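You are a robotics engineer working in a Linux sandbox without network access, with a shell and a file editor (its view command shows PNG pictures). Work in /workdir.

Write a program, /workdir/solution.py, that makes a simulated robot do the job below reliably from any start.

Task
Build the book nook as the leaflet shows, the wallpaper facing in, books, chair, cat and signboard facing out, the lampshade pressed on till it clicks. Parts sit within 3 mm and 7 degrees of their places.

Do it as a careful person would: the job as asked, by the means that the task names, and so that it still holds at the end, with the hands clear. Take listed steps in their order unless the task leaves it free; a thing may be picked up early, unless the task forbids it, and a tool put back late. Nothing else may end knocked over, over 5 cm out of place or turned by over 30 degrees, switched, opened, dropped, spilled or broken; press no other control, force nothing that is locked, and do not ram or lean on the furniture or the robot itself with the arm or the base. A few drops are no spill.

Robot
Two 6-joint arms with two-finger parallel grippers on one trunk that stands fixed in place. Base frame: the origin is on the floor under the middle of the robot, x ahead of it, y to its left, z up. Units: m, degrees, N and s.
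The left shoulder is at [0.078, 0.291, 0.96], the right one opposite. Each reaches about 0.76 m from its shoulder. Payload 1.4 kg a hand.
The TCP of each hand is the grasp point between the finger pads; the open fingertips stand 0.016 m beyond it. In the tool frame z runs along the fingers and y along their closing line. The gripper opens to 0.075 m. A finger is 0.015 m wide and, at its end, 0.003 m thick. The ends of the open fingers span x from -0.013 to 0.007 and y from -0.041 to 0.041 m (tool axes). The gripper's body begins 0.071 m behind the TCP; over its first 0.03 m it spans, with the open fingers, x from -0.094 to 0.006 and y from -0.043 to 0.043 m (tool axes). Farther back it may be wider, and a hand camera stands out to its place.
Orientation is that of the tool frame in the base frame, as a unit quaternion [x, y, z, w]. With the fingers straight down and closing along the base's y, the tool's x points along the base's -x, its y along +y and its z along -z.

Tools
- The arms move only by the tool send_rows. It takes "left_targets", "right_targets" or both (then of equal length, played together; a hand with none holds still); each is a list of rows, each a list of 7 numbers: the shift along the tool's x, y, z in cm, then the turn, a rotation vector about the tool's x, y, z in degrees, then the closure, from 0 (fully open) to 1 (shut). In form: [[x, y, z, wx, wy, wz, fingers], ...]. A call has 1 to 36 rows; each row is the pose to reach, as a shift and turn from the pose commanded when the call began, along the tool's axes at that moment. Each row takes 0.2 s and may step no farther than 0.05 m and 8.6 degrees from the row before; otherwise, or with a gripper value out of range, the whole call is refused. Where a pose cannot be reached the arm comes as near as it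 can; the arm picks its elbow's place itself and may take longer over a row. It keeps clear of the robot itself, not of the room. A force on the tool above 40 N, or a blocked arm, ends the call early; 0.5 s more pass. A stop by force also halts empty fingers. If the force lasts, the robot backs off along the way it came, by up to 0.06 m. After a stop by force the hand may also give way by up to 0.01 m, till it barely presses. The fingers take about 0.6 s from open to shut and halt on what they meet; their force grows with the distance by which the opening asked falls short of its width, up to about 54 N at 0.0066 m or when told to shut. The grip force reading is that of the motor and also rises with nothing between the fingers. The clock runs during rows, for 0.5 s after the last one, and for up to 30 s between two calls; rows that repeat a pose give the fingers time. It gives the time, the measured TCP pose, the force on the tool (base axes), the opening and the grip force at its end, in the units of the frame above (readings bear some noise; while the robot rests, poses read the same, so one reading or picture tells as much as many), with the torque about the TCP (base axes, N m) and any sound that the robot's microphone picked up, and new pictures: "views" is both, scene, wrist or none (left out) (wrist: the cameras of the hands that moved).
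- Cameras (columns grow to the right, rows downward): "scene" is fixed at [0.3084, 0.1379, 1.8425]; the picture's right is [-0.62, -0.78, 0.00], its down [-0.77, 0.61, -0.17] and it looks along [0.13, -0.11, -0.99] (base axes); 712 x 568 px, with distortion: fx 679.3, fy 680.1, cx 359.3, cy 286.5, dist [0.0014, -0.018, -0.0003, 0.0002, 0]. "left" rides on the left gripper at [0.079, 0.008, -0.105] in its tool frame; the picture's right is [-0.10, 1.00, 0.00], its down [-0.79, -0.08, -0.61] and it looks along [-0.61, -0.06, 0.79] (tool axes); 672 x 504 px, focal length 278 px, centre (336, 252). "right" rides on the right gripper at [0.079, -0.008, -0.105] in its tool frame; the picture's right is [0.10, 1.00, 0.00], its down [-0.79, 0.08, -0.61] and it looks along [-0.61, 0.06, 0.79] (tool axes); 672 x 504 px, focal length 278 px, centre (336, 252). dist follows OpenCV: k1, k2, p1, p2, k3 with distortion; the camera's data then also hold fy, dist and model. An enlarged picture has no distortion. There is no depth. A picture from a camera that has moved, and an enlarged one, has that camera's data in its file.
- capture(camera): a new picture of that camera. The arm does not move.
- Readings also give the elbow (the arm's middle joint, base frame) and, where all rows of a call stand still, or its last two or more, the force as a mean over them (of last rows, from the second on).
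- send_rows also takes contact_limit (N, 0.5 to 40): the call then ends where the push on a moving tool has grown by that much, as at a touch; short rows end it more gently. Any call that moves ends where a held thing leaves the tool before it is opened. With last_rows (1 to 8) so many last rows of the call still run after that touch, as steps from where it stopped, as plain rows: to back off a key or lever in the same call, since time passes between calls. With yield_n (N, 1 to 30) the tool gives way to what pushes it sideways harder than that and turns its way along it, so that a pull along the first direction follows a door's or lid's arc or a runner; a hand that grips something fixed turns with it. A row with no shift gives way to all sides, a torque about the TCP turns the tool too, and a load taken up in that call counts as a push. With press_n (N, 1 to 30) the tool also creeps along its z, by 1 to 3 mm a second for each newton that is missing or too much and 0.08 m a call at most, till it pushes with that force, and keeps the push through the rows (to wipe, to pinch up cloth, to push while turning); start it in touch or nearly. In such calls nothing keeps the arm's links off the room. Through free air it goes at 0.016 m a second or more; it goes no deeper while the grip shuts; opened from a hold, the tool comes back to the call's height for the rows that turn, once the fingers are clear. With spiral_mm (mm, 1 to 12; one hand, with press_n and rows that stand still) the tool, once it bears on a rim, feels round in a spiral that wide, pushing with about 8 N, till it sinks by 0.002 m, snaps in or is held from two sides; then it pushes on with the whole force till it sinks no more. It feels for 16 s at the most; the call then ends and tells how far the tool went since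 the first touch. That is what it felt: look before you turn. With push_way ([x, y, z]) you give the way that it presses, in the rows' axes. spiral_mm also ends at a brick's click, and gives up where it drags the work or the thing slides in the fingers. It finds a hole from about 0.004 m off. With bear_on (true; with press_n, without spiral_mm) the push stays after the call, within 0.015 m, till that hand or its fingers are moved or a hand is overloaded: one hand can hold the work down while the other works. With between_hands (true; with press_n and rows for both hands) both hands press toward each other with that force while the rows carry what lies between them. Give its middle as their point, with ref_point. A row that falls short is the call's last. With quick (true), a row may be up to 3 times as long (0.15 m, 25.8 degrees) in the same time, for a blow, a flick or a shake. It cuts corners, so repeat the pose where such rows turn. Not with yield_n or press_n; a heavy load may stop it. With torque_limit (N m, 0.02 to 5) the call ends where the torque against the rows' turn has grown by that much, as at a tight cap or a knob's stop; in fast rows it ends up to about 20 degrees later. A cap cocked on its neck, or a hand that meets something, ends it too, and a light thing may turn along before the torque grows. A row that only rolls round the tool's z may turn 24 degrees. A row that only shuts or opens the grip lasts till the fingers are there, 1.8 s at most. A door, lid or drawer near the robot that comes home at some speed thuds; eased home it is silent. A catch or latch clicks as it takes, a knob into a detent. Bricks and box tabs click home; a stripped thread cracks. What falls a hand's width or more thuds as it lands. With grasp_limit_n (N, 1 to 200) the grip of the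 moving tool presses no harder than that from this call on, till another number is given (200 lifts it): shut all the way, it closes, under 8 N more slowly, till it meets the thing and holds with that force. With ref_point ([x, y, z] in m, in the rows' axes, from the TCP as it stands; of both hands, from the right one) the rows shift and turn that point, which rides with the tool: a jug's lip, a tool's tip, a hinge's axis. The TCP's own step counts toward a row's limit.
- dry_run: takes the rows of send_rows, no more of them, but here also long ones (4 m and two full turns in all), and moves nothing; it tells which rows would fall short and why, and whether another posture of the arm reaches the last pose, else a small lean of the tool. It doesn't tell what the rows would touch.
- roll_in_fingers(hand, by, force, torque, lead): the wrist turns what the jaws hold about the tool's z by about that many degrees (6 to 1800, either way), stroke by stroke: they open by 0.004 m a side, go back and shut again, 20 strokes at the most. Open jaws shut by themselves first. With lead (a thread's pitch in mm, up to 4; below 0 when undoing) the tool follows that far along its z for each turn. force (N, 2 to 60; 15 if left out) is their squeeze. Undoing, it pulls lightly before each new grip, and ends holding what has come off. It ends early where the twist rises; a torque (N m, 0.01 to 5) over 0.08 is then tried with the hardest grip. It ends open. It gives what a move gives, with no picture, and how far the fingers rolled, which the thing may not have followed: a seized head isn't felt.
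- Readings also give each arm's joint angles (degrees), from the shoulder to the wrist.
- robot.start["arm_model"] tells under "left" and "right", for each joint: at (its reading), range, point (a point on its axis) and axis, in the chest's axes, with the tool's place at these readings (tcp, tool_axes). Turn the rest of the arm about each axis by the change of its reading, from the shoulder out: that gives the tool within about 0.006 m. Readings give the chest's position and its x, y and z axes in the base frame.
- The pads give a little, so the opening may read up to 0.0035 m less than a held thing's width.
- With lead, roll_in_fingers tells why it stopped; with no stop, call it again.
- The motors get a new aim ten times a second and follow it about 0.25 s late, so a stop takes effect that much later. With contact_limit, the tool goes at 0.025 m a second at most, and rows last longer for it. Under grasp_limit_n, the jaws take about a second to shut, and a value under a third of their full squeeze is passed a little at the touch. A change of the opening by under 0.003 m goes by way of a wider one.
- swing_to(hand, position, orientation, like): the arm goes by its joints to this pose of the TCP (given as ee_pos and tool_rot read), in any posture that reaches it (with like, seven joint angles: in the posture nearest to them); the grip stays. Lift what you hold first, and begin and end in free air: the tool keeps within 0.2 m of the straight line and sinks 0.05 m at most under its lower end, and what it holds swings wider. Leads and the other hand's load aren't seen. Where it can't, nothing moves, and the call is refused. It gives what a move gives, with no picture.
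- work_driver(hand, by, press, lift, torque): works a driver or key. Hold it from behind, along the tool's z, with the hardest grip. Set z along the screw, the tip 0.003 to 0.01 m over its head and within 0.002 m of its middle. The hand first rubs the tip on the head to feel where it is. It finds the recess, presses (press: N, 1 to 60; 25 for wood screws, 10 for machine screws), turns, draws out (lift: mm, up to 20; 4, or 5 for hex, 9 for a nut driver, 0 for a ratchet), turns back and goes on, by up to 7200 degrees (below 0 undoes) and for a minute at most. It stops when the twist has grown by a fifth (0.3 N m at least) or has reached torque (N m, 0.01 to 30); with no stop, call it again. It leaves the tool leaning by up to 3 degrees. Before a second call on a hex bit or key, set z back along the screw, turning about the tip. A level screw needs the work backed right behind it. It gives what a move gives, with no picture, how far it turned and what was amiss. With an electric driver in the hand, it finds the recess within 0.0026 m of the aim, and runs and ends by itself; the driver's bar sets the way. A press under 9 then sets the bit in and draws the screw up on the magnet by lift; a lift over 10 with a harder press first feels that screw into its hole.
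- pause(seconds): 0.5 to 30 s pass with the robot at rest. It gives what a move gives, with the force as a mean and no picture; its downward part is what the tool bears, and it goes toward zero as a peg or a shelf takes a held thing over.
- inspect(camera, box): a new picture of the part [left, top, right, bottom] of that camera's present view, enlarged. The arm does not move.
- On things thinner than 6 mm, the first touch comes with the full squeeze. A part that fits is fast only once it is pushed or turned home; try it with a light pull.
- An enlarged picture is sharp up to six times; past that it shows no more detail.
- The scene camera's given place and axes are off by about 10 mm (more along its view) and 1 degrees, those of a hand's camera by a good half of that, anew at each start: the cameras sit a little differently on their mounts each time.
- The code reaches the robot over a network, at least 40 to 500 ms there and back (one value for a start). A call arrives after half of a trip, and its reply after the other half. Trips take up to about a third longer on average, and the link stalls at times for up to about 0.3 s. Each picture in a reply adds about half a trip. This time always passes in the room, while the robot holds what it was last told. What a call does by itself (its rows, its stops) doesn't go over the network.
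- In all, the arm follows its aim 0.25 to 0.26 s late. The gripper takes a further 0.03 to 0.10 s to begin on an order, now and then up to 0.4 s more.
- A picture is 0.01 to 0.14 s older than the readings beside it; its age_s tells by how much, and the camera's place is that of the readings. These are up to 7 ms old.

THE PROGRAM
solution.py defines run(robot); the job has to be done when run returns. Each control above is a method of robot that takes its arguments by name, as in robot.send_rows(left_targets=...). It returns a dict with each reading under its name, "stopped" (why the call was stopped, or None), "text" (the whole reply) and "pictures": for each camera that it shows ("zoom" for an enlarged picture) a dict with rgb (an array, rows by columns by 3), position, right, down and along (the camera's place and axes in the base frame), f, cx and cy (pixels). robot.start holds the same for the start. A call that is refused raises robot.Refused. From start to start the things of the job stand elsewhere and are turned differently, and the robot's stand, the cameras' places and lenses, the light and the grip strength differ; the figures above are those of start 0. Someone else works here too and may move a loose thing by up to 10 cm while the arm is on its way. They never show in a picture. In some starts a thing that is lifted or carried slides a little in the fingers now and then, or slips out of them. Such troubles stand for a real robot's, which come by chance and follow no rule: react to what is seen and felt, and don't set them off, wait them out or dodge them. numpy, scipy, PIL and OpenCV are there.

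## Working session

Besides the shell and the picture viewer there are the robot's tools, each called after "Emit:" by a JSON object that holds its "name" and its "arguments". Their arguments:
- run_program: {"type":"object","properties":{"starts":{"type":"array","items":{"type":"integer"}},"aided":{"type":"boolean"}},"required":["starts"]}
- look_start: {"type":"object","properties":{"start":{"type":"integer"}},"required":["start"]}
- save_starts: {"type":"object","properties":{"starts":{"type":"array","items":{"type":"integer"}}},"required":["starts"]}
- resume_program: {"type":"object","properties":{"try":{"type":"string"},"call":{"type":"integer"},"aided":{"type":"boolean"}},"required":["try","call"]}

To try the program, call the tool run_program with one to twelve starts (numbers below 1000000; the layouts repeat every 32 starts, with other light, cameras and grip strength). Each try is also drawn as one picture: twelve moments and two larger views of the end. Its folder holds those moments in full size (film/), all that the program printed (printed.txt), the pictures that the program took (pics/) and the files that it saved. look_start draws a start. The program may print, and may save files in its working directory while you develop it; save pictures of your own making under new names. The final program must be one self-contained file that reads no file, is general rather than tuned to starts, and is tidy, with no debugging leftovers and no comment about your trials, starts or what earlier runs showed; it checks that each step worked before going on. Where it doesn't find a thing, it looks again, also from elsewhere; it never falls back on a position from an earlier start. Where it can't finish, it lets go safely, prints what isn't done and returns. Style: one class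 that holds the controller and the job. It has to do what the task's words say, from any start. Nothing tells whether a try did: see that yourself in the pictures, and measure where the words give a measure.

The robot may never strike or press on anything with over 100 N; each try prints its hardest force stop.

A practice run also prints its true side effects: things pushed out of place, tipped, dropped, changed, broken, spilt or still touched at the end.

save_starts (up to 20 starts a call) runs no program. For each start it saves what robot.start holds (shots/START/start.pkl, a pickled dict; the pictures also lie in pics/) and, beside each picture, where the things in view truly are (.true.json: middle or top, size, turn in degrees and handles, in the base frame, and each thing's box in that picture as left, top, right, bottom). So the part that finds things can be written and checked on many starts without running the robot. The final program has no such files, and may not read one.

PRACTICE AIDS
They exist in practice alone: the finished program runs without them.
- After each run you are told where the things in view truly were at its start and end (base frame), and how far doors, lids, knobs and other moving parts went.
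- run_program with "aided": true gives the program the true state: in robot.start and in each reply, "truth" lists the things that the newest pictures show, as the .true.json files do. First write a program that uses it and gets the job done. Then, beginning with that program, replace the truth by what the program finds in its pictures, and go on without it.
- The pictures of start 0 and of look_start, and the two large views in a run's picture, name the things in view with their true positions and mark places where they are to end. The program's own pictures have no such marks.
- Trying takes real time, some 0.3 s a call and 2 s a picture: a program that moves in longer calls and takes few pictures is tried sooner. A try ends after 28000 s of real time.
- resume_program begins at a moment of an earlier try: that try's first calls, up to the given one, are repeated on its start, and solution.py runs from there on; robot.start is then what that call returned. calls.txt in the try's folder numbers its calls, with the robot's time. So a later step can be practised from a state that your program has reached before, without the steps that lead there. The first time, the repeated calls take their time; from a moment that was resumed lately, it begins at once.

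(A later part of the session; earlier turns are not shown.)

View /workdir/tmp/a.png

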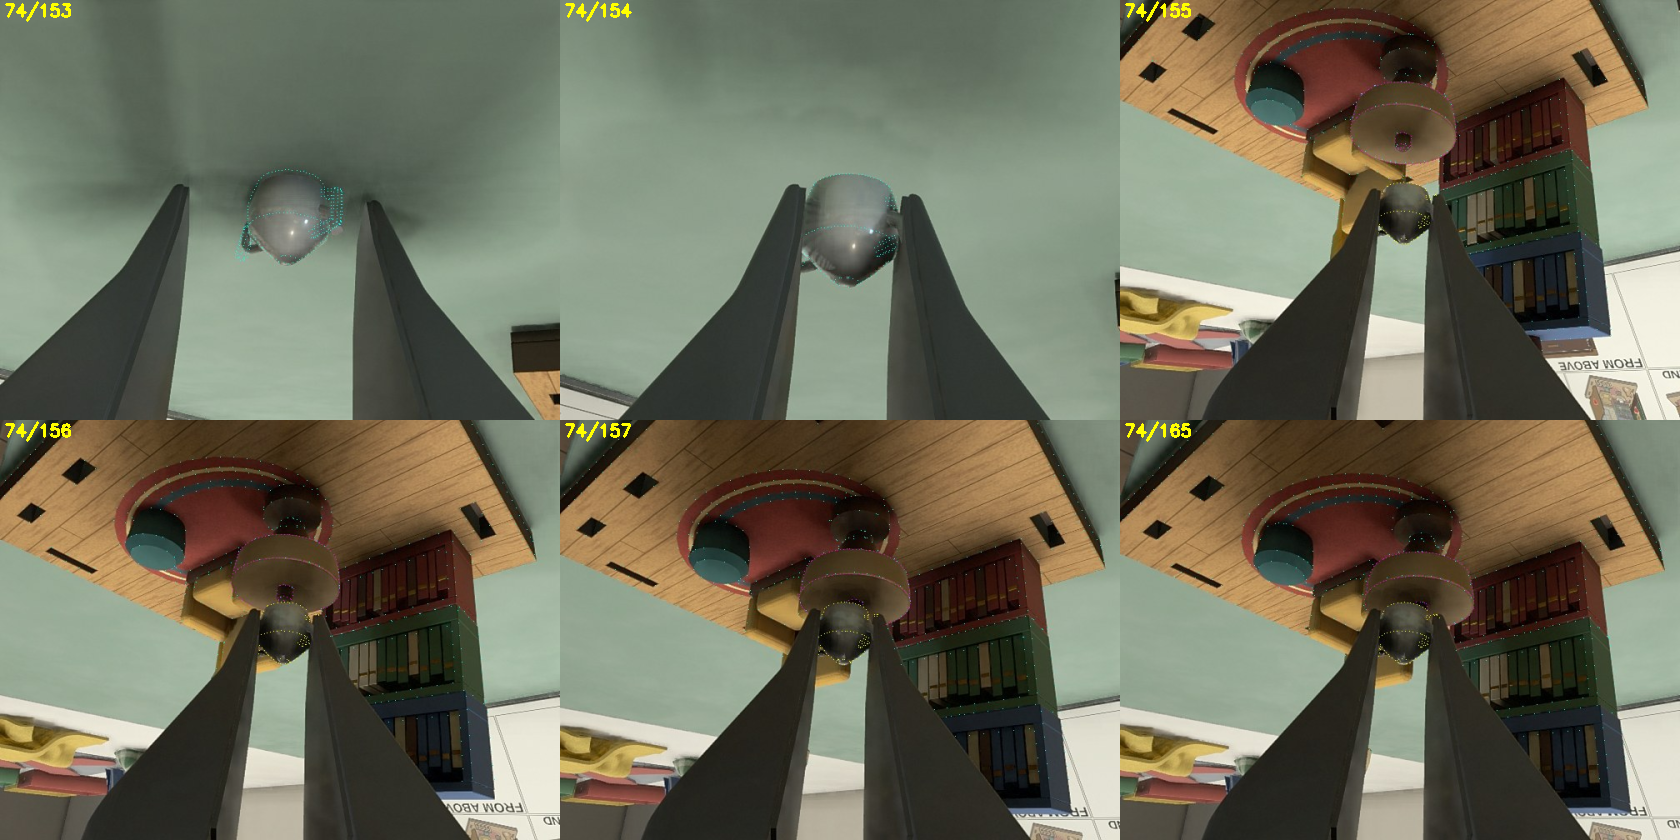

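```bash
cd /workdir; wc -l src/*.py; cat src/job.py | sed -n 1,420p
```

```text
   203 src/arm.py
   133 src/belief.py
   174 src/eyes.py
    93 src/geom.py
  1086 src/job.py
   269 src/kit.py
   246 src/room.py
   296 src/vision.py
  2500 total


# ---------------------------------------------------------------- the job

SEARCH_ORDER = ["floor", "wall rack", "leaflet", "small rack", "back beam", "front beam", "armchair", "blue shelf",
                "green shelf", "red shelf", "table disc", "lampshade", "teapot", "footstool", "pot plant", "lamp stand",
                "table leg"]
MISTAKEN_TURNS = {"floor": 2, "wall rack": 4, "small rack": 2, "armchair": 4, "teapot": 12}
NEARBY = from_vectors(np.array(list(itertools.product((-4, -2, 0, 2, 4), (-4, -2, 0, 2, 4), (0,)))) * MM)
SLACK, PLAY = 5 * MM, np.array([0.5 * MM, 0.5 * MM, 0.2 * MM, 2.5 * RAD, 0.2 * RAD, 0.5 * RAD])
MOST_STEPS, MOST_TROUBLES, MOST_SLIDES, MOST_RIGHTINGS = 120, 8, 6, 5
FRONTED = ("leaflet", "wall rack", "small rack")
SIDED = ("red shelf", "green shelf", "blue shelf", "armchair", "teapot")


class Trouble(Exception):
    """A step did not go as planned; perhaps a thing has to be searched for anew."""

    def __init__(self, text, lost=None):
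        super().__init__(text)
        self.lost = lost


class BookNook:
    def __init__(self, robot):
        self.robot, self.belief, self.random = robot, Belief(), np.random.default_rng(0)
        self.arms = [Arm(robot.start, side, self.belief) for side in ("left", "right")]
        self.scene = SceneCamera(robot.start, self.belief)
        self.things = {kind.name: Thing(kind, self.belief) for kind in kit()}
        self.floor, self.parts = self.things["floor"], list(self.things.values())[4:]
        self.rack, self.mat, self.unsure = self.things["wall rack"], None, set()
        self.site, self.home, self.berth, self.ready, self.leaving = None, None, None, False, False
        self.lost, self.ghosts, self.troubles, self.slides, self.rightings = set(), [], 0, 0, 0

    # ------------------------------------------------------------ driving the arms

    def send(self, arm, aims, closure=None):
        """Plays rows to these poses, which are given as the motors read them."""
        arm.closure = arm.closure if closure is None else closure
        for first in range(0, len(aims), 36):
            rows = [[*(to_vector(inv(arm.aim) @ aim) * ROW).tolist(), arm.closure] for aim in aims[first:first + 36]]
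            reply = self.robot.send_rows(**{arm.side + "_targets": rows})
            arm.note(reply)
            arm.aim = aims[first + len(rows) - 1]
            halted = reply["stopped"] or "out of reach" in reply["text"] and "out of reach"
            if halted:
                arm.aim, arm.adrift = arm.forward(arm.angles + arm.lag), True
            if arm.load and arm.gap < max(arm.held_gap - 3 * MM, 1.5 * MM):
                raise Trouble(f"the {arm.load.name} left the hand", arm.load)
            if halted:
                raise Trouble(f"the {arm.side} arm stopped: {halted}")

    def swing(self, arm, aim):
        arm.note(self.robot.swing_to(hand=arm.side, position=aim[:3, 3].tolist(),
                                     orientation=Rotation.from_matrix(aim[:3, :3]).as_quat().tolist()))
        arm.aim, arm.adrift = aim, False

    def play(self, arm, angles, closure=None):
        """Sends rows to these aims of the joints, with more rows where a step is too long."""
        rows, last = [], arm.aim
        for aim in map(arm.forward, np.clip(angles, arm.limits[0] + 0.5 * RAD, arm.limits[1] - 0.5 * RAD)):
            way = to_vector(inv(last) @ aim)
            count = math.ceil(max(np.linalg.norm(way[:3]) / 0.045, np.linalg.norm(way[3:]) / (8.3 * RAD), 1e-6))
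            rows += [blend(last, aim, (k + 1) / count) for k in range(count)]
            last = aim
        self.send(arm, rows, closure)

    def go(self, arm, target, step=0.012):
        """A straight move through free air to a true pose."""
        start, here = arm.angles, arm.pose
        way = to_vector(inv(here) @ target)
        shares = eased(2 + math.ceil(max(np.linalg.norm(way[:3]) / step, np.linalg.norm(way[3:]) / (4 * RAD))))
        angles = arm.motor_angles(np.array([blend(here, target, share) for share in np.r_[0, shares]]))
        self.play(arm, angles + arm.lead(angles[-1], start))
        arm.learn_lag(start)

    def follow(self, arm, states, closure=None):
        """Goes through free air along these states, one in each row."""
        angles = np.r_[[arm.angles], arm.motor_angles(poses_of(states))]
        before = angles[np.maximum(np.arange(len(angles)) - 2, 0)]
        self.play(arm, (angles + arm.lead(angles, before))[1:], closure)
        arm.learn_lag(before[-1])

    def press(self, arm, stations, point, step, yielding=-UP, onward=False):
        """Goes through true poses, each with the force that a point, given in the tool's frame, is to exert.

        A force that is just a number bears down. The joints' friction is allowed for as if the point were yielding
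        in this direction. Onward, the push of the last call goes on unbroken.
        """
        poses, forces = ([one] for one in (arm.pressing if onward else (arm.pose, np.zeros(3))))
        for target, force in stations:
            here, felt, force = poses[-1], forces[-1], force if np.ndim(force) else -force * UP
            turned = np.linalg.norm(to_vector(inv(here) @ target)[3:])
            count = math.ceil(max(math.dist(apply(here, point), apply(target, point)) / step, 0.06 * turned / step,
                                  np.abs((force - felt) / (0.5, 0.5, 3)).max(), 1))
            poses += [blend(here, target, (k + 1) / count) for k in range(count)]
            forces += [felt + (force - felt) * (k + 1) / count for k in range(count)]
        angles, farther = (arm.motor_angles(shift(*yielding * far) @ np.array(poses)) for far in (0, 1.5 * MM))
        rows = np.arange(len(angles))
        ways = angles[np.maximum(rows, 2).clip(0, rows[-1])] - angles[np.maximum(rows - 2, 0)]
        ways += (farther - angles) * np.any(forces, axis=1)[:, None]
        arm.pressing = poses[-1], forces[-1]
        self.play(arm, (angles + arm.lead(ways, 0) + [arm.bend(q, force, point) for q, force in zip(angles, forces)])[onward:])
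        self.belief.fade(arm.side + " slop", np.full(6, 0.7), np.full(6, 0.12 * RAD))

    def relax(self, arm):
        """Takes back all push, so that the hand stays where it is when it lets go."""
        aim, slack = arm.solve(arm.aim)[0], arm.angles + arm.lag
        self.play(arm, [(aim + slack) / 2, slack])

    def set_gap(self, arm, gap):
        self.send(arm, [arm.aim], float(np.clip(1 - gap / OPEN, 0, 1)))

    # ------------------------------------------------------------ seeing

    def bodies(self, without=()):
        return [thing.body for thing in self.things.values() if thing.known and thing not in without] + [ROBOT_STAND]

    def with_load(self, thing):
        return [thing] + [part for part in self.parts if part.parent is thing]

    def free_arms(self):
        return [arm for arm in self.arms if not arm.load]

    def obstacles(self, arm):
        """All that a hand must keep clear of on its way. An arm that holds something fences off its whole side."""
        return self.bodies([arm.load]) + self.ghosts + [other.fence for other in self.arms if other is not arm and other.load]

    def hands(self):
        return [body for arm in self.arms for body in arm.bodies]

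    def picture(self, eye, points=None, rim=12):
        """A new view, enlarged to these points."""
        eye.lens.pose, low, high = eye.camera, np.zeros(2), eye.lens.size
        if points is not None:
            pixels = eye.lens.project(points)
            low, high = np.maximum(pixels.min(0) - rim, 0), np.minimum(pixels.max(0) + rim, eye.lens.size)
        half = np.clip(((high - low) / eye.lens.size).max(), 1 / 5, 1) * eye.lens.size / 2
        middle = np.clip((low + high) / 2, half, eye.lens.size - half)
        reply = self.robot.inspect(camera=eye.side, box=[int(v) for v in np.r_[middle - half, middle + half]])
        picture = reply["pictures"]["zoom"]
        if eye in self.arms:
            eye.locate(View(picture).given @ inv(eye.mount))
        if eye.balance is None:
            eye.balance = mat_balance(picture["rgb"])
        return View(picture, eye.camera, eye.balance)

    def expected(self, eye, thing):
        """Derivative and covariance of a thing's pose as this camera sees it."""
        _, slope = self.belief.linear(lambda: inv(eye.camera) @ thing.pose, eye.eye_keys + thing.keys)
        return slope, self.belief.variance(slope) + np.diag(spread(0.1, 0.1, 0.05, 0.05) ** 2)

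    def outline(self, eye, *things):
        """Points that a picture must take in to show these things wherever they may be."""
        points = []
        for thing in things:
            slack = 2.5 * np.sqrt(np.diag(self.expected(eye, thing)[1])[:3].max()) + 2 * MM
            middle = (thing.shape.low + thing.shape.high) / 2
            points.append(apply(thing.pose, thing.shape.corners + slack * np.sign(thing.shape.corners - middle)))
        return np.concatenate(points)

    def fit(self, eye, view, thing, more=np.zeros(6)):
        """Lays a thing onto a view, within what is known of its place and this much more."""
        view.pose, group = eye.camera, self.with_load(thing)
        prior = self.expected(eye, thing)[1] + as_root(more) @ as_root(more).T
        bodies = [one.body for one in group]
        fit = Fit(view, bodies, prior, in_line(view.eye, bodies, self.bodies(group) + self.hands()) + [BACKDROP])
        return fit.search(int(np.clip(3 * blur_of(view, bodies, prior), 6, 90)))

    def colour(self, view, thing, motion):
        """How well the colours in a view agree with a thing after this motion; at most 0.6."""
        group = self.with_load(thing)
        colours = Colours(view, in_line(view.eye, [thing.body], self.bodies(group) + self.hands()))
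        return min(colours.scores([Body(one.shape, motion @ one.pose) for one in group], count=250)[0][0], 0.6)

    def accept(self, eye, view, thing, fit):
        self.belief.learn(self.expected(eye, thing)[0], *with_model_error(fit, view.eye, thing.body))

    def see(self, eye, view, thing, *wider, enough=0.6):
        """Finds a thing in a view and learns from it. If it is not where expected, the wider spreads are tried.

        Walls that stand on it are found first, since they may lean in their slots.
        """
        for wall in self.with_load(thing)[1:]:
            if wall.name.endswith("wall"):
                self.see(eye, view, wall, PLAY, enough=0.75)
        best, used = self.fit(eye, view, thing), np.zeros(6)
        for more in wider:
            if best.support < 0.8:
                fit = self.fit(eye, view, thing, more)
                if fit.support > best.support + 0.08:
                    best, used = fit, more
        if best.count < 25 or best.support < enough and (
                best.support < enough - 0.3 or best.support + self.colour(view, thing, best.motion) < enough + 0.2):
            return False
        thing.loosen(used)
        self.accept(eye, view, thing, best)
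        return True

    def bearing(self, eye, thing, at):
        """What the colours in a view tell of a thing's pose: its direction and, roughly, its turn."""
        sight, size = unit(apply(inv(at), eye.camera[:3, 3])), np.ptp(thing.shape.corners, axis=0).max()
        information = np.zeros((6, 6))
        information[:3, :3] = (np.eye(3) - np.outer(sight, sight)) / (2 * MM + 0.02 * size) ** 2
        information[5, 5] = 1 / (2 * RAD + 5 * MM / size) ** 2
        return information

    def assume(self, eye, thing, at):
        """Takes a thing to stand on the table where this camera seems to show it."""
        thing.put(None, at, spread(100, 0.3, 0.05, 30 if thing.kind.symmetry else 0.05))
        self.belief.learn(self.expected(eye, thing)[0], self.bearing(eye, thing, at), np.zeros(6))

    def recognise(self, eye, view, thing, at):
        """How well a view shows a thing near this pose, in the best of the turns that look alike, and its pose there.

        In doubt, the leaflet and the racks are taken to face the robot, for whom they were set out.
        """
        count, found = MISTAKEN_TURNS.get(thing.name, 1), []
        for k in range(count):
            self.assume(eye, thing, at @ turn(2, 2 * math.pi * k / count))
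            fit = self.fit(eye, view, thing)
            there = fit.motion @ thing.pose
            place = view.on_level(view.project(there[:3, 3]), at[2, 3])
            merit = (fit.count > 25) * (fit.support + self.colour(view, thing, fit.motion))
            merit -= 0.2 * (thing.name in FRONTED and there[0, 1] < 0.5)
            found.append((merit, upright(*place, yaw_of(there))))
        thing.local = None
        return max(found, key=lambda entry: entry[0])

    def find(self, thing, eye, view):
        """Searches a whole view for a loose thing by its colours, and makes sure of it in enlarged views."""
        thing.local, view.pose = None, eye.camera
        group = [Body(one.shape, np.eye(4) if one is thing else one.relative) for one in self.with_load(thing)]
        colours, tried = Colours(view, self.bodies() + self.hands()), []
        for score, at in colours.search(group, thing.kind.symmetry, self.mat):
            if score > 0.2 and not any(merit > 1.15 for merit, *_ in tried):
                self.assume(eye, thing, at)
                zoom = self.picture(eye, self.outline(eye, *self.with_load(thing)))
                tried.append((*self.recognise(eye, zoom, thing, at), zoom))
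        merit, at, zoom = max(tried, key=lambda entry: entry[0], default=(0, None, None))
        if merit > 0.85:
            self.assume(eye, thing, at)
            self.see(eye, zoom, thing, enough=0.3)
            self.unsure |= {thing.name} & set(SIDED)
        return thing.known

    def survey(self):
        """Finds with the fixed camera all that it shows."""
        view = self.picture(self.scene)
        self.mat = outline_of_mat(view)
        for thing in self.things.values():
            thing.local = None
        for name, (rack, x, y) in RACKED.items():
            self.things[name].put(self.things[rack], shift(x * MM, y * MM), spread(0.4, 0.2, 0.5, 0.3))
        for name in SEARCH_ORDER:
            self.find(self.things[name], self.scene, view)

    def see_fingers(self, arm):
        """Finds where the hand's camera truly sits from the open fingers in its picture."""
        body = arm.bodies[0]
        view = self.picture(arm, apply(body.pose, grid((-10, 10), (-55, 55), (-35, 28), pitch=200)))
        slope = self.belief.linear(lambda: inv(arm.camera) @ arm.pose, arm.eye_keys)[1]
        fit = Fit(view, [body], self.belief.variance(slope) + np.diag(spread(0.3, 0.3, 0.1, 0.1) ** 2)).search(60)
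        if fit.support > 0.6:
            weaken = np.linalg.inv(np.eye(6) + fit.evidence @ np.diag(spread(0.5, 0.5, 1.5, 1.5) ** 2))
            self.belief.learn(slope, weaken @ fit.evidence, weaken @ (fit.evidence + fit.prior) @ fit.vector)
        return fit.support > 0.6

    def viewpoints(self, arm, middle, ground):
        """Poses near a point that the empty hand can take at ease, well above this height."""
        states = np.r_[middle[:2], ground, math.atan2(*(middle - arm.base)[1::-1]), 0] + self.random.uniform(
            (-0.3, -0.28, 0.04, -1.9, -0.3), (0.15, 0.28, 0.2, 1.9, 0.8), (6000, 5))
        poses = poses_of(states)
        _, joints, stretch = arm.solve(poses)
        poses = poses[(joints > 8 * RAD) & (stretch > 15 * MM) & (states[:, 0] > 0.25)][:900]
        return poses[Room(self.obstacles(arm), ground).clearance(poses, self.hand_cloud(arm, OPEN)) > 0.025]

    def shown(self, arm, poses, points, room):
        """For each pose of the hand and each point, whether the hand's camera would show it."""
        cameras = poses @ arm.mount
        x, y, z = np.einsum("nji,nkj->ink", cameras[:, :3, :3], points - cameras[:, None, :3, 3])
        shown = (np.abs(x) < 0.8 * z) & (y < -0.12 * z) & (y > -0.7 * z)
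        i, k = np.nonzero(shown)
        shown[i, k] = room.in_sight(cameras[i, :3, 3], points[k])
        return shown

    def calibrate(self, arm):
        """Learns an arm's errors from views of the floor plate out of very different postures."""
        middle = self.floor.pose[:3, 3]
        poses = self.viewpoints(arm, middle, TABLE_Z + 0.14)
        poses = poses[self.shown(arm, poses, middle[None], Room(self.bodies([self.floor])))[:, 0]]
        distance = np.linalg.norm((poses @ arm.mount)[:, :3, 3] - middle, axis=1)
        poses = poses[distance < np.percentile(distance, 70)]
        q, chosen, fingers, views = arm.solve(poses)[0], [], False, 0
        for _ in range(5):
            apart = np.linalg.norm((q[:, None] - q[chosen]) * (3, 2, 1.5, 1.5, 1.5, 0.7), axis=2).min(1, initial=9)
            chosen.append(int(np.argmax(apart)))
        for k in sorted(chosen, key=lambda k: q[k, 5]):
            self.travel(arm, poses[k], OPEN)
            view = self.picture(arm, self.outline(arm, self.floor) if views else None)
            fingers = fingers or self.see_fingers(arm)
            self.glimpse(arm, view, self.floor)
            views += self.see(arm, view, self.floor)
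        return fingers and views >= 3

    def glimpse(self, eye, view, thing):
        """Learns from the colours alone where a view shows a thing, if that is only roughly known."""
        view.pose = eye.camera
        slope, covariance = self.expected(eye, thing)
        if blur_of(view, [thing.body], covariance) > 12:
            colours = Colours(view, self.hands())
            score, at = colours.align([Body(thing.shape, np.eye(4))], thing.pose, 2 * covariance, 1600, 9)
            information = self.bearing(eye, thing, at) + np.diag(spread(10, 10, 3, 3) ** -2.0)
            if score > 0.3:
                self.belief.learn(slope, information, information @ to_vector(inv(thing.pose) @ at))

    def face(self, part):
        """Takes a free hand to where its camera sees a part well from before or behind, and tells which."""
        low, high = part.shape.low, part.shape.high
        middle, room = apply(part.pose, (0, 0, high[2] / 2)), Room(self.bodies([part]))
        faces, options = apply(part.pose, [(0, low[1], high[2] / 2), (0, high[1], high[2] / 2)]), []
        for arm in self.free_arms():
            poses = self.viewpoints(arm, middle, TABLE_Z + 0.03)
            sight = (poses @ arm.mount)[:, :3, 3] - middle
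            facing = unit(sight) @ part.pose[:3, 1]
            shown = self.shown(arm, poses, faces, room)[np.arange(len(poses)), np.int32(facing > 0)]
            merit = shown * np.minimum(np.abs(facing), 0.6) / np.maximum(np.linalg.norm(sight, axis=1), 0.17)
            options += [(merit[k], arm, poses[k]) for k in np.argsort(-merit)[:3] if merit[k]]
        for _, arm, target in sorted(options, key=lambda option: -option[0]):
            if self.way(arm, state_of(target, arm), OPEN) is not None:
                self.travel(arm, target, OPEN)
                return arm
        return None

    def examine(self, part):
        """Tells from close by which way a part faces."""
        arm = self.face(part)
        if not arm:
            raise Trouble(f"the {part.name} cannot be seen from close by", part)
        view = self.picture(arm, self.outline(arm, part), 25)
        merit, at = self.recognise(arm, view, part, part.pose)
        self.assume(arm, part, at)
        if merit < 0.75:
            raise Trouble(f"the {part.name} is not where it was", part)
        self.see(arm, view, part, enough=0.3)
        if part.name.endswith("shelf") and not books_in_front(view, part.pose):
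            self.assume(arm, part, part.pose @ turn(2, math.pi))
            self.see(arm, view, part, enough=0.3)
        self.unsure.discard(part.name)

    def review(self):
        """Makes sure with the fixed camera that the loose things stand where they are believed to, or finds them anew."""
        self.park(*self.arms)
        view = self.picture(self.scene)
        loose = [thing for thing in self.things.values() if not thing.parent and not thing.seated]
        for thing in [thing for thing in loose if thing.known]:
            group = self.with_load(thing)
            score, seen = Colours(view, self.bodies(group) + self.hands()).scores([one.body for one in group], NEARBY)
            if thing in self.lost or seen.mean() > 0.5 and score.max() < 0.22:
                self.ghosts += [one.body for one in group]
                thing.local = None
        self.lost = set()
        missing = [thing for thing in map(self.things.get, SEARCH_ORDER) if not thing.known]
        self.explore([thing for thing in missing if not self.find(thing, self.scene, view)], view)
        self.ghosts = [body for body in self.ghosts if not self.things[body.name].known]

    def explore(self, missing, view):
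        """Searches with the hands' cameras, first where the fixed camera does not see."""
        if not missing:
            return
        spots = np.stack(np.meshgrid(np.arange(0.25, 0.8, 0.04), np.arange(-0.6, 0.75, 0.04), TABLE_Z + 0.01), -1).reshape(-1, 3)
        room = Room(self.bodies())
        spots = spots[(inside(self.mat, spots) > -0.03) & room.in_sight(spots + UP, spots)]
        seen = view.inside(view.project(spots), 10) & (cast(view.eye, unit(spots - view.eye), self.bodies() + self.hands())[0] == np.inf)
        wanted = np.where(seen, 0.05, 1.0)
        options = [(arm, self.viewpoints(arm, arm.base + (0.45, 0, 0), TABLE_Z + 0.12)[:150]) for arm in self.free_arms()]
        shown = [self.shown(arm, poses, spots, room) & (np.linalg.norm(spots - poses[:, None, :3, 3], axis=2) < 0.38)
                 for arm, poses in options]
        for _ in range(8):
            side = int(np.argmax([(some @ wanted).max() for some in shown]))
            (arm, poses), k = options[side], np.argmax(shown[side] @ wanted)
            wanted[shown[side][k]] *= 0.02
            self.travel(arm, poses[k], OPEN)
            view = self.picture(arm)
            missing = [thing for thing in missing if not self.find(thing, arm, view)]
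            if not missing:
                return

    def get_to_know(self):
        """Finds all things, and the errors of the arms and cameras."""
        for arm in self.arms:
            self.swing(arm, tool_pose(arm.base + (0.22, arm.base[1] / 3, 0.06), arm.base[1], 0.1))
            self.follow(arm, paced(np.array([state_of(arm.pose, arm), arm.rest]), Room([]), finger_cloud(OPEN)), closure=0.0)
        for _ in range(3):
            self.survey()
            if self.floor.known:
                before = inv(self.scene.camera) @ self.floor.pose
                learnt = all([self.calibrate(arm) for arm in self.arms])
                self.park(*self.arms)
                view = self.picture(self.scene, self.outline(self.scene, self.floor))
                fit = self.fit(self.scene, view, self.floor, spread(3, 0, 0, 1))
                after = fit.motion @ self.floor.pose
                moved = view.project(apply(after, self.floor.shape.corners)) - view.project(
                    apply(self.scene.camera @ before, self.floor.shape.corners))
                if learnt and fit.support > 0.6 and np.abs(moved).max() < 5:
                    self.mat = outline_of_mat(self.picture(self.scene))
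                    return self.review()
            for eye in self.arms + [self.scene]:
                eye.forget()
        raise Trouble("the floor plate cannot be seen well enough")

    # ------------------------------------------------------------ planning

    def seat(self, part):
        """Where a part belongs: its place on the floor plate, shifted with the parts that carry it."""
        under = [self.things[name] for name in part.kind.on]
        shifts = [apply(one.relative @ inv(one.kind.seat), (*one.kind.seat[:2, 3], part.kind.seat[2, 3])) - one.kind.seat[:3, 3]
                  for one in under if one.seated]
        return self.floor.pose @ shift(*np.mean(shifts or [np.zeros(3)], 0)[:2]) @ part.kind.seat
```

```bash
cd /workdir; cat src/job.py | sed -n 420,760p
```

```text
    def nook(self, part, site):
        """The nook as it will stand at this site when a part's turn comes."""
        return [Body(self.floor.shape, site)] + [Body(one.shape, site @ (one.relative if one.seated else one.kind.seat))
                                                 for one in self.parts[:self.parts.index(part)]]

    def outlook(self, part, site):
        """All that will stand about when a part's turn comes."""
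        return self.nook(part, site) + self.bodies([self.floor] + self.parts[:self.parts.index(part) + 1])

    def hold_costs(self, part, at, others, taking=True, reach=True):
        """For each arm and each hold, how hard it is to take the part at this pose or to put it there."""
        kind, tools = part.kind, at @ part.kind.holds
        costs = np.where(kind.square | taking, kind.costs / 2 + (kind.skews + part.mishaps) * taking, np.inf)
        if reach:
            costs += [reach_costs(arm, at, kind.holds, LIFT if taking else kind.way_in) for arm in self.arms]
        some = np.isfinite(costs).any(0)
        gaps = np.minimum(kind.spans[some] + 2 * (SLACK if taking else SLACK - MM), OPEN)
        costs[:, some] += room_costs(self.arms[0], tools[some], gaps, others, Body(part.shape, at))[0]
        return costs

    def take_cost(self, part):
        return self.hold_costs(part, part.pose, self.bodies([part])).min()

    def transfer(self, part, at, skewed=False):
        """The cost, the arm and the hold of the best way to take a part from where it is to this pose."""
        kind, others = part.kind, self.bodies([part])
        costs = self.hold_costs(part, part.pose, others) + np.where(kind.square | skewed, 0, np.inf)
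        costs += kind.by_family(self.hold_costs(part, at, others, False))[:, kind.families]
        side, k = np.unravel_index(np.argmin(costs), costs.shape)
        return costs[side, k], self.arms[side], k

    def reach_table(self, kind, places, some, path=LIFT):
        """For each arm, each of these places of a part and some of its holds, the cost of reaching it."""
        costs = np.full((2, len(places), len(kind.holds)), np.inf, np.float32)
        for first in range(0, len(places), 100):
            batch = slice(first, first + 100)
            costs[:, batch, some] = [reach_costs(arm, places[batch, None], kind.holds[some], path) for arm in self.arms]
        return costs

    def slide_costs(self, handle, goals, others):
        """For each arm, goal and hold, how hard it is to slide a thing there. A skewed hold squares it as the fingers shut."""
        kind = handle.kind
        there = kind.by_family(self.reach_table(kind, goals, kind.square))[..., kind.families]
        return self.hold_costs(handle, handle.pose, others)[:, None] + there

    def lane(self, board, goal):
        """The floor plate or a rack at some places on its way to this pose."""
        return [Body(board.shape, blend(board.pose, goal, share)) for share in np.linspace(0, 1, 6)]

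    def in_lane(self, site):
        """The things that are in the way if the floor plate is slid to this site."""
        outlines = [footprint(body) for body in self.lane(self.floor, site)]
        return [thing for thing in self.things.values() if thing is not self.floor and not thing.parent
                for outline in [footprint(thing.body)] if math.dist(outline.mean(0), site[:2, 3]) < 0.45
                and any(distance_between(outline, one) < margin * MM for one, margin in zip(outlines[1:], (5, 7, 7, 7, 14)))]

    def berths(self, homeward, others):
        """The wall rack's pose and those to which it can be slid among these bodies, or back to its place; and the costs."""
        rack, handle, steps = self.rack, self.things["clock wall"], range(-36, 37, 12)
        if homeward:
            berths = around(self.home, steps, steps, range(-24, 25, 8))
            berths = berths[np.linalg.norm(berths[:, :2, 3] - self.home[:2, 3], axis=1) < 39 * MM]
        else:
            berths = around(rack.pose, range(-120, 61, 20), range(-90, 240, 30), range(-105, 106, 15))
        room = Room([body for body in others if body.name not in [one.name for one in self.with_load(rack)]])
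        least = min(4 * MM, room.clearance(rack.pose[None], rack.kind.cloud)[0])
        on_mat = inside(self.mat, corners_at(berths, rack.shape)).min(1) > -10 * MM
        ways = np.array([to_vector(inv(rack.pose) @ berth) for berth in berths[on_mat]]).reshape(-1, 6)
        ways = ways[drag_costs(ways) < np.inf]
        for share in np.linspace(1, 0, 8, endpoint=False):
            ways = ways[room.clearance(rack.pose @ from_vectors(share * ways), rack.kind.cloud) >= least]
        ways = np.r_[np.zeros((1, 6)), ways]
        berths = rack.pose @ from_vectors(ways)
        grasps = self.slide_costs(handle, berths @ handle.relative, [body for body in others if body.name != handle.name]).min((0, 2))
        costs = DETOUR + grasps + drag_costs(ways) + np.linalg.norm(ways * (10, 10, 0, 0, 0, 1.5), axis=1)
        costs[0] = 5 * DETOUR if homeward and is_off(rack.pose, self.home, 44, 26) else 0
        return berths[costs < np.inf], costs[costs < np.inf]

    def wall_costs(self, wall, berths, puts):
        """For each site and each berth of the rack, how hard it is to reach a wall with a hold that will do for its seat."""
        kind = wall.kind
        takes = kind.by_family(self.reach_table(kind, berths @ wall.relative, slice(None)) + kind.costs / 2 + kind.skews)
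        return np.minimum([(takes + put[:, None]).min((0, 2)) for put in puts.swapaxes(0, 1)], 10 * DETOUR)

    def choose_site(self):
        """Where to build, so that each part can be taken to its seat with reach to spare and few things have to be moved."""
        here, kind = self.floor.pose, self.floor.kind
        sites = around(upright(0, 0, here[2, 3], yaw_of(here)), range(370, 520, 20), range(-80, 190, 25),
                       (0, -12, 12, -28, 28, -45, 45, -65, 65, -90, 90))
        sites = np.r_[[here], sites[inside(self.mat, corners_at(sites, kind.shape)).min(1) > -3 * MM]]
        slides = self.slide_costs(self.floor, sites, self.bodies([self.floor]))
        totals = 5 + slides.min((0, 2)) + [np.linalg.norm(to_vector(inv(here) @ site) * (10, 10, 0, 0, 0, 2)) for site in sites]
        totals[0], puts, rough = 0, {}, {}
        small, (window, picture, clock) = (self.with_load(self.things[rack])[1:] for rack in ("small rack", "wall rack"))

        def cost(part, takes, some=slice(None)):
            takes = np.minimum(part.kind.by_family(takes), np.inf if part.name in RACKED else DETOUR)
            return np.minimum((takes[:, None] + puts[part][:, some]).min((0, 2)), 10 * DETOUR)

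        def among_all(part, site):
            """What a plate costs to take from the small rack, with the nook standing at this site."""
            gone = self.in_lane(site) + self.with_load(self.rack) + [self.floor] + self.parts[:self.parts.index(part) + 1]
            return self.hold_costs(part, part.pose, self.nook(part, site) + self.bodies(gone))

        for part in self.parts:
            kind = part.kind
            puts[part] = kind.by_family(2 * self.reach_table(kind, shift(10 * MM) @ sites @ kind.seat, kind.coarse, kind.way_in)
                                        + self.hold_costs(part, here @ kind.seat, self.nook(part, here), False, False)[:, None])
            if part.parent is not self.rack:
                rough[part] = cost(part, self.hold_costs(part, part.pose, self.bodies([part, self.floor] + self.with_load(self.rack))))
        for walls in ((window, picture), (clock,)):
            berths, costs = self.berths(clock in walls, self.bodies([self.floor] + self.parts[:self.parts.index(window)]))
            rough[walls[0]] = (costs + sum(self.wall_costs(wall, berths, puts[wall]) for wall in walls)).min(1)
        return sites[cheapest(
            totals + sum(rough.values()),
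            lambda k: sum(0.7 * DETOUR if thing in self.parts else np.inf for thing in self.in_lane(sites[k]) if k),
            lambda k: sum(cost(part, among_all(part, sites[k]), [k])[0] - rough[part][k] for part in small),
            lambda k: sum(max(self.choose_berth(wall, sites[k], 2)[0] - rough[wall][k], 0) for wall in (window, clock)))]

    def choose_berth(self, first, site, tries=8):
        """The cost and the pose to slide the wall rack to, so that this part can be had, and the walls that come next."""
        *walls, clock = self.with_load(self.rack)[1:]
        walls, inverse = [clock] if first is clock else walls, inv(self.rack.pose)
        berths, costs = self.berths(first is clock, self.outlook(first, site) + [first.body] if first in walls else self.bodies())
        puts = {wall: wall.kind.by_family(self.hold_costs(wall, site @ wall.kind.seat, self.nook(wall, site), False))
                for wall in walls}

        def exact(part, k):
            motions = {one.name: berths[k] @ inverse for one in self.with_load(self.rack)}
            *others, body = [Body(body.shape, motions.get(body.name, np.eye(4)) @ body.pose)
                             for body in (self.outlook(part, site) if part in walls else self.bodies([part])) + [part.body]]
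            takes = self.hold_costs(part, body.pose, others) + np.where(part.kind.square | bool(k or part is not clock), 0, np.inf)
            return min((part.kind.by_family(takes) + puts.get(part, 0)).min(), 10 * DETOUR if part is first else 5 * DETOUR)

        rough = costs + (first in walls) * sum(self.wall_costs(wall, berths, puts[wall][:, None])[0] for wall in walls)
        order, tried = list(np.argsort(rough)), []
        while order and len(tried) < tries:
            k = order[0]
            tried.append((costs[k] + sum(exact(part, k) for part in (walls if first in walls else [first])), berths[k]))
            order = [i for i in order[1:] if rough[i] < min(cost for cost, _ in tried)
                     and (not i * k or is_off(berths[i], berths[k], 45, 25))]
        return min(tried, key=lambda entry: entry[0])

    def spots(self, part):
        """Free places on the table for a part, with a cost for those that are far, tight or before a far part."""
        kind, yaws = part.kind, np.arange(0, 360 / part.kind.symmetry, 30) if part.kind.symmetry else [0]
        spots = np.array([upright(x, y, TABLE_Z - kind.shape.low[2], yaw * RAD) for x in np.arange(0.28, 0.64, 0.03)
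                          for y in np.arange(-0.5, 0.72, 0.03) for yaw in yaws])
        spots = spots[inside(self.mat, corners_at(spots, kind.shape)).min(1) > 12 * MM]
        kept_free = [body for board, goal in ((self.floor, self.site), (self.rack, self.home), (self.rack, self.berth))
                     if board.known for body in self.lane(board, goal)]
        free = Room(self.bodies([part]) + kept_free).clearance(spots, kind.cloud * (1, 1, 0))
        spots, free = spots[free > 17 * MM], free[free > 17 * MM]
        costs = 2 * np.linalg.norm(spots[:, :3, 3] - part.pose[:3, 3], axis=1) + 40 * (MARGINS[-1] - free)
        for one, arm in itertools.product(self.parts, self.arms):
            if one is not part and not one.parent and one.known and 0.56 < math.dist(one.pose[:2, 3], arm.base[:2]) < 0.72:
                out = unit(one.pose[:2, 3] - arm.base[:2])
                along, across = ((one.pose[:2, 3] - spots[:, :2, 3]) @ np.c_[out, out[::-1] * (1, -1)]).T
                costs += 3 * ((along > 0) & (along < 0.19) & (np.abs(across) < 0.06 + kind.shape.high[0]))
        return spots, costs

    def choose_spot(self, part):
        """The cost and the pose of a spot to which a part can be taken now, and from there to its seat later."""
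        kind, (spots, extra) = part.kind, self.spots(part)
        now, later = self.bodies([part]), self.outlook(part, self.site)
        takes = kind.by_family(self.hold_costs(part, part.pose, now))
        puts = kind.by_family(self.hold_costs(part, self.site @ kind.seat, later, False))

        def total(first, second):
            return (takes[:, None] + first).min((0, 2)) + (puts[:, None] + second).min((0, 2))

        table = kind.by_family(self.reach_table(kind, spots, kind.coarse))
        rough, best = total(table, table) + extra, (np.inf, None)
        for k in np.argsort(rough)[:40]:
            if rough[k] + 1 < best[0]:
                first, second = (kind.by_family(self.hold_costs(part, spots[k], others, False))[:, None] for others in (now, later))
                best = min(best, (total(first, second)[0] + extra[k], spots[k]), key=lambda entry: entry[0])
        return best

    def easiest(self, arm, places, extra=0.0):
        """The number of the place at which the held part, as it lies in the hand, is easiest to put."""
        tools = places @ inv(arm.load.relative)
        costs = reach_costs(arm, places, inv(arm.load.relative)) + extra
        some = np.argsort(costs)[:60]
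        gaps = np.full(len(some), round(arm.gap + 2 * SLACK - MM, 3))
        return some[np.argmin(costs[some] + np.minimum(room_costs(arm, tools[some], gaps, self.bodies([arm.load]))[0], 20))]

    # ------------------------------------------------------------ moving

    def hand_cloud(self, arm, gap):
        cloud = [finger_cloud(round(gap, 3)), palm_cloud(round(gap, 3))]
        if arm.load:
            cloud.append(apply(arm.load.relative, arm.load.kind.cloud))
        return np.concatenate(cloud)

    def push(self, arm, thing, stations, point=(0, 0, 0), step=0.003, **manner):
        """Takes a held thing through poses, each with a force at a point of the thing."""
        stations = [(at @ inv(thing.relative), force) for at, force in stations]
        self.press(arm, stations, apply(thing.relative, point), step, **manner)

    def travel(self, arm, target, gap=None):
        """Takes the hand and its load to a pose in free air; the other arm makes room, unless it holds something."""
        self.park(*[other for other in self.free_arms() if other is not arm])
        self.move(arm, state_of(target, arm), gap)

    def way(self, arm, goal, gap):
        cloud = self.hand_cloud(arm, max(gap or 0, arm.gap))
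        return find_way(arm, Room(self.obstacles(arm), TABLE_Z), cloud, state_of(arm.pose, arm), goal)

    def move(self, arm, goal, gap=None):
        if arm.adrift:
            self.swing(arm, arm.forward(arm.angles + arm.lag))
        way = self.way(arm, goal, gap)
        if way is None:
            raise Trouble(f"there is no free way for the {arm.side} hand")
        self.follow(arm, way, None if gap is None else 1 - gap / OPEN)

    def park(self, *arms):
        for arm in arms:
            if not arm.parked:
                self.move(arm, arm.rest)

    # ------------------------------------------------------------ handling

    def glance(self, arm, thing, *wider):
        """Finds a thing anew from close by, and first the rack or floor plate on which it stands."""
        view = self.picture(arm, self.outline(arm, thing), 90 if thing.parent else 40)
        if thing.parent:
            self.see(arm, view, thing.parent, *wider)
        return self.see(arm, view, thing, *([PLAY] if thing.parent else wider))

    def sight(self, arm, thing):
        if not self.glance(arm, thing, spread(5, 0, 0, 4 * bool((thing.parent or thing).kind.symmetry))):
            raise Trouble(f"the {thing.name} is not where it was", thing.parent or thing)

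    def see_held(self, arm, view, part):
        """Finds a part in the fingers, where it may have slid. Of a wall, which shows edge-on, only the give can be told."""
        turning = bool(part.kind.symmetry)
        if part.name.endswith("wall"):
            part.loosen(part.in_grip(0.05, 0.15, 0.05, 0.25, 0.08, 0.25))
            return self.see(arm, view, part, part.in_grip(0.1, 0.6, 0.1, 1.2, 0.1, 1.2))
        part.loosen(spread(0.1, 0.1, 0.2, 0.1 * turning))
        return self.see(arm, view, part, spread(2.5, 2.5, 6, 3 * turning))

    def look(self, arm, part):
        """Finds the part in the hand, the board under it and what it is to stand on, all in one view."""
        view = self.picture(arm, self.outline(arm, part), 90)
        board = self.things[RACKED[part.name][0]] if self.leaving else self.floor
        if not self.see(arm, view, board, spread(4, 0, 0, 2), spread(20, 0, 0, 6)):
            raise Trouble(f"the {board.name} is not where it was", board)
        for name in part.kind.on:
            self.see(arm, view, self.things[name], PLAY)
        return self.see_held(arm, view, part)

    def watch(self, part):
        """Has the other hand find out from before or behind how a part lies in the fingers."""
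        other = self.face(part)
        if other:
            view = self.picture(other, self.outline(other, part, self.floor), 25)
            self.see(other, view, self.floor, spread(4, 0, 0, 2))
            part.loosen(part.in_grip(1.5, 0.2, 1.5, 0.3, 2, 0.3))
            self.see(other, view, part, part.in_grip(6, 0.5, 6, 1, 12, 1), enough=0.5)
            self.park(other)

    def rise(self, tool, thing):
        """How far the hand must go up from a pose in which it holds a thing for the fingers to clear it."""
        return max(apply(thing.pose, thing.shape.corners)[:, 2].max() - apply(tool, FINGER_END)[:, 2].min(), 0) + 13 * MM

    def take(self, arm, thing, k):
        """Grips a thing with one of its holds."""
        kind, grip, hold, side = thing.kind, thing.kind.grips[k], thing.kind.holds[k], self.arms.index(arm)
        planned, narrow = thing.pose @ hold, min(kind.spans[k] + 2 * SLACK, OPEN)
        free = room_costs(arm, planned[None], np.array([narrow]), self.bodies([thing]))[1][0]
        thing.mishaps[side, k] += 1
        self.travel(arm, shift(z=self.rise(planned, thing)) @ planned, min(narrow + np.clip(free - 4 * MM, 0, 8 * MM), OPEN))
        self.sight(arm, thing)
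        if math.dist(planned[:3, 3], (thing.pose @ hold)[:3, 3]) > 8 * MM:
            raise Trouble(f"the {thing.name} has moved")
        self.go(arm, thing.pose @ hold)
        self.glance(arm, thing)
        if math.dist(arm.pose[:3, 3], (thing.pose @ hold)[:3, 3]) > 2 * MM:
            self.go(arm, thing.pose @ hold)
        if thing is self.floor:
            self.press(arm, [(thing.pose @ hold, 2)], TIP, 0.003)
        self.set_gap(arm, 0)
        if not max(grip.width - 5 * MM, 1.5 * MM) < arm.gap < max(grip.width, kind.spans[k]) + 4 * MM:
            self.set_gap(arm, narrow)
            self.go(arm, shift(z=self.rise(arm.pose, thing)) @ arm.pose)
            raise Trouble(f"the fingers missed the {thing.name}")
        arm.load, arm.held_gap, arm.snapped, thing.seated, thing.mishaps[:] = thing, min(arm.gap, grip.width), False, False, 0
        thing.hand_over(arm)
        self.square_up(arm, thing, grip)

    def square_up(self, arm, thing, grip):
        """Allows for the fingers having centred and turned a thing. A skewed hand may have turned it only partly."""
        axis = np.cross(thing.relative[:3, :3] @ turn(2, grip.heading * RAD)[:3, 1], (0, 1, 0))
        point, before = apply(thing.relative, grip.point), thing.local
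        thing.loosen(thing.in_grip(0.4 + abs(grip.skew) / 12, 0.8, 0.4, 0.9, 0.5 if thing.name in RACKED else 1.1,
                                   0.9 + abs(grip.skew) / 17))
        options = [shift(point[0], 0, point[2]) @ from_vector(np.r_[0, 0, 0, share * math.asin(np.linalg.norm(axis)) * unit(axis)])
                   @ shift(*-point) @ before for share in np.linspace(1, 0, 1 + abs(grip.skew) // 6)]
        view, supports = self.picture(arm, self.outline(arm, thing), 60) if grip.skew else None, []
        for thing.local in options:
            supports.append(view and self.fit(arm, view, thing).support)
        thing.local = options[np.argmax(supports)]

    def lift(self, arm, part):
        self.go(arm, shift(z=24 * MM) @ arm.pose)
        self.see_held(arm, self.picture(arm, self.outline(arm, part), 20), part)

    def let_go(self, arm, parent):
        """Opens the hand without a jolt and takes it up and clear."""
        thing, arm.load = arm.load, None
        thing.hand_over(parent)
        self.set_gap(arm, arm.gap + 2 * SLACK)
        self.go(arm, shift(z=self.rise(arm.pose, thing)) @ arm.pose)

    def set_down(self, arm, spots, costs):
        """Stands the held part on the table, at the best of these spots."""
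        part = arm.load
        spots = (spots[:, None] @ part.kind.turns).reshape(-1, 4, 4)
        spot = spots[self.easiest(arm, spots, np.repeat(costs, len(part.kind.turns)))]
        self.travel(arm, shift(z=20 * MM) @ spot @ inv(part.relative))
        self.see_held(arm, self.picture(arm, self.outline(arm, part), 20), part)
        self.push(arm, part, [(spot, 0), (spot, 1.5)], step=0.005)
        self.relax(arm)
        self.let_go(arm, None)
        part.settle()
        self.sight(arm, part)

    def hindrance(self, part):
        """A loose part that had better be moved before this one is taken, if there is one."""
        near = [one for one in self.parts if one is not part and not one.parent
                and math.dist(one.pose[:3, 3], part.pose[:3, 3]) < 0.25]
        fixed = self.bodies([part] + near)
        costs = self.hold_costs(part, part.pose, fixed)
        some = np.isfinite(costs)
        extras = np.array([self.hold_costs(part, part.pose, fixed + [one.body])[some] - costs[some] for one in near])
        if extras.size:
            extras = extras[:, np.argmin(costs[some] + np.minimum(extras, 4).sum(0))]
```

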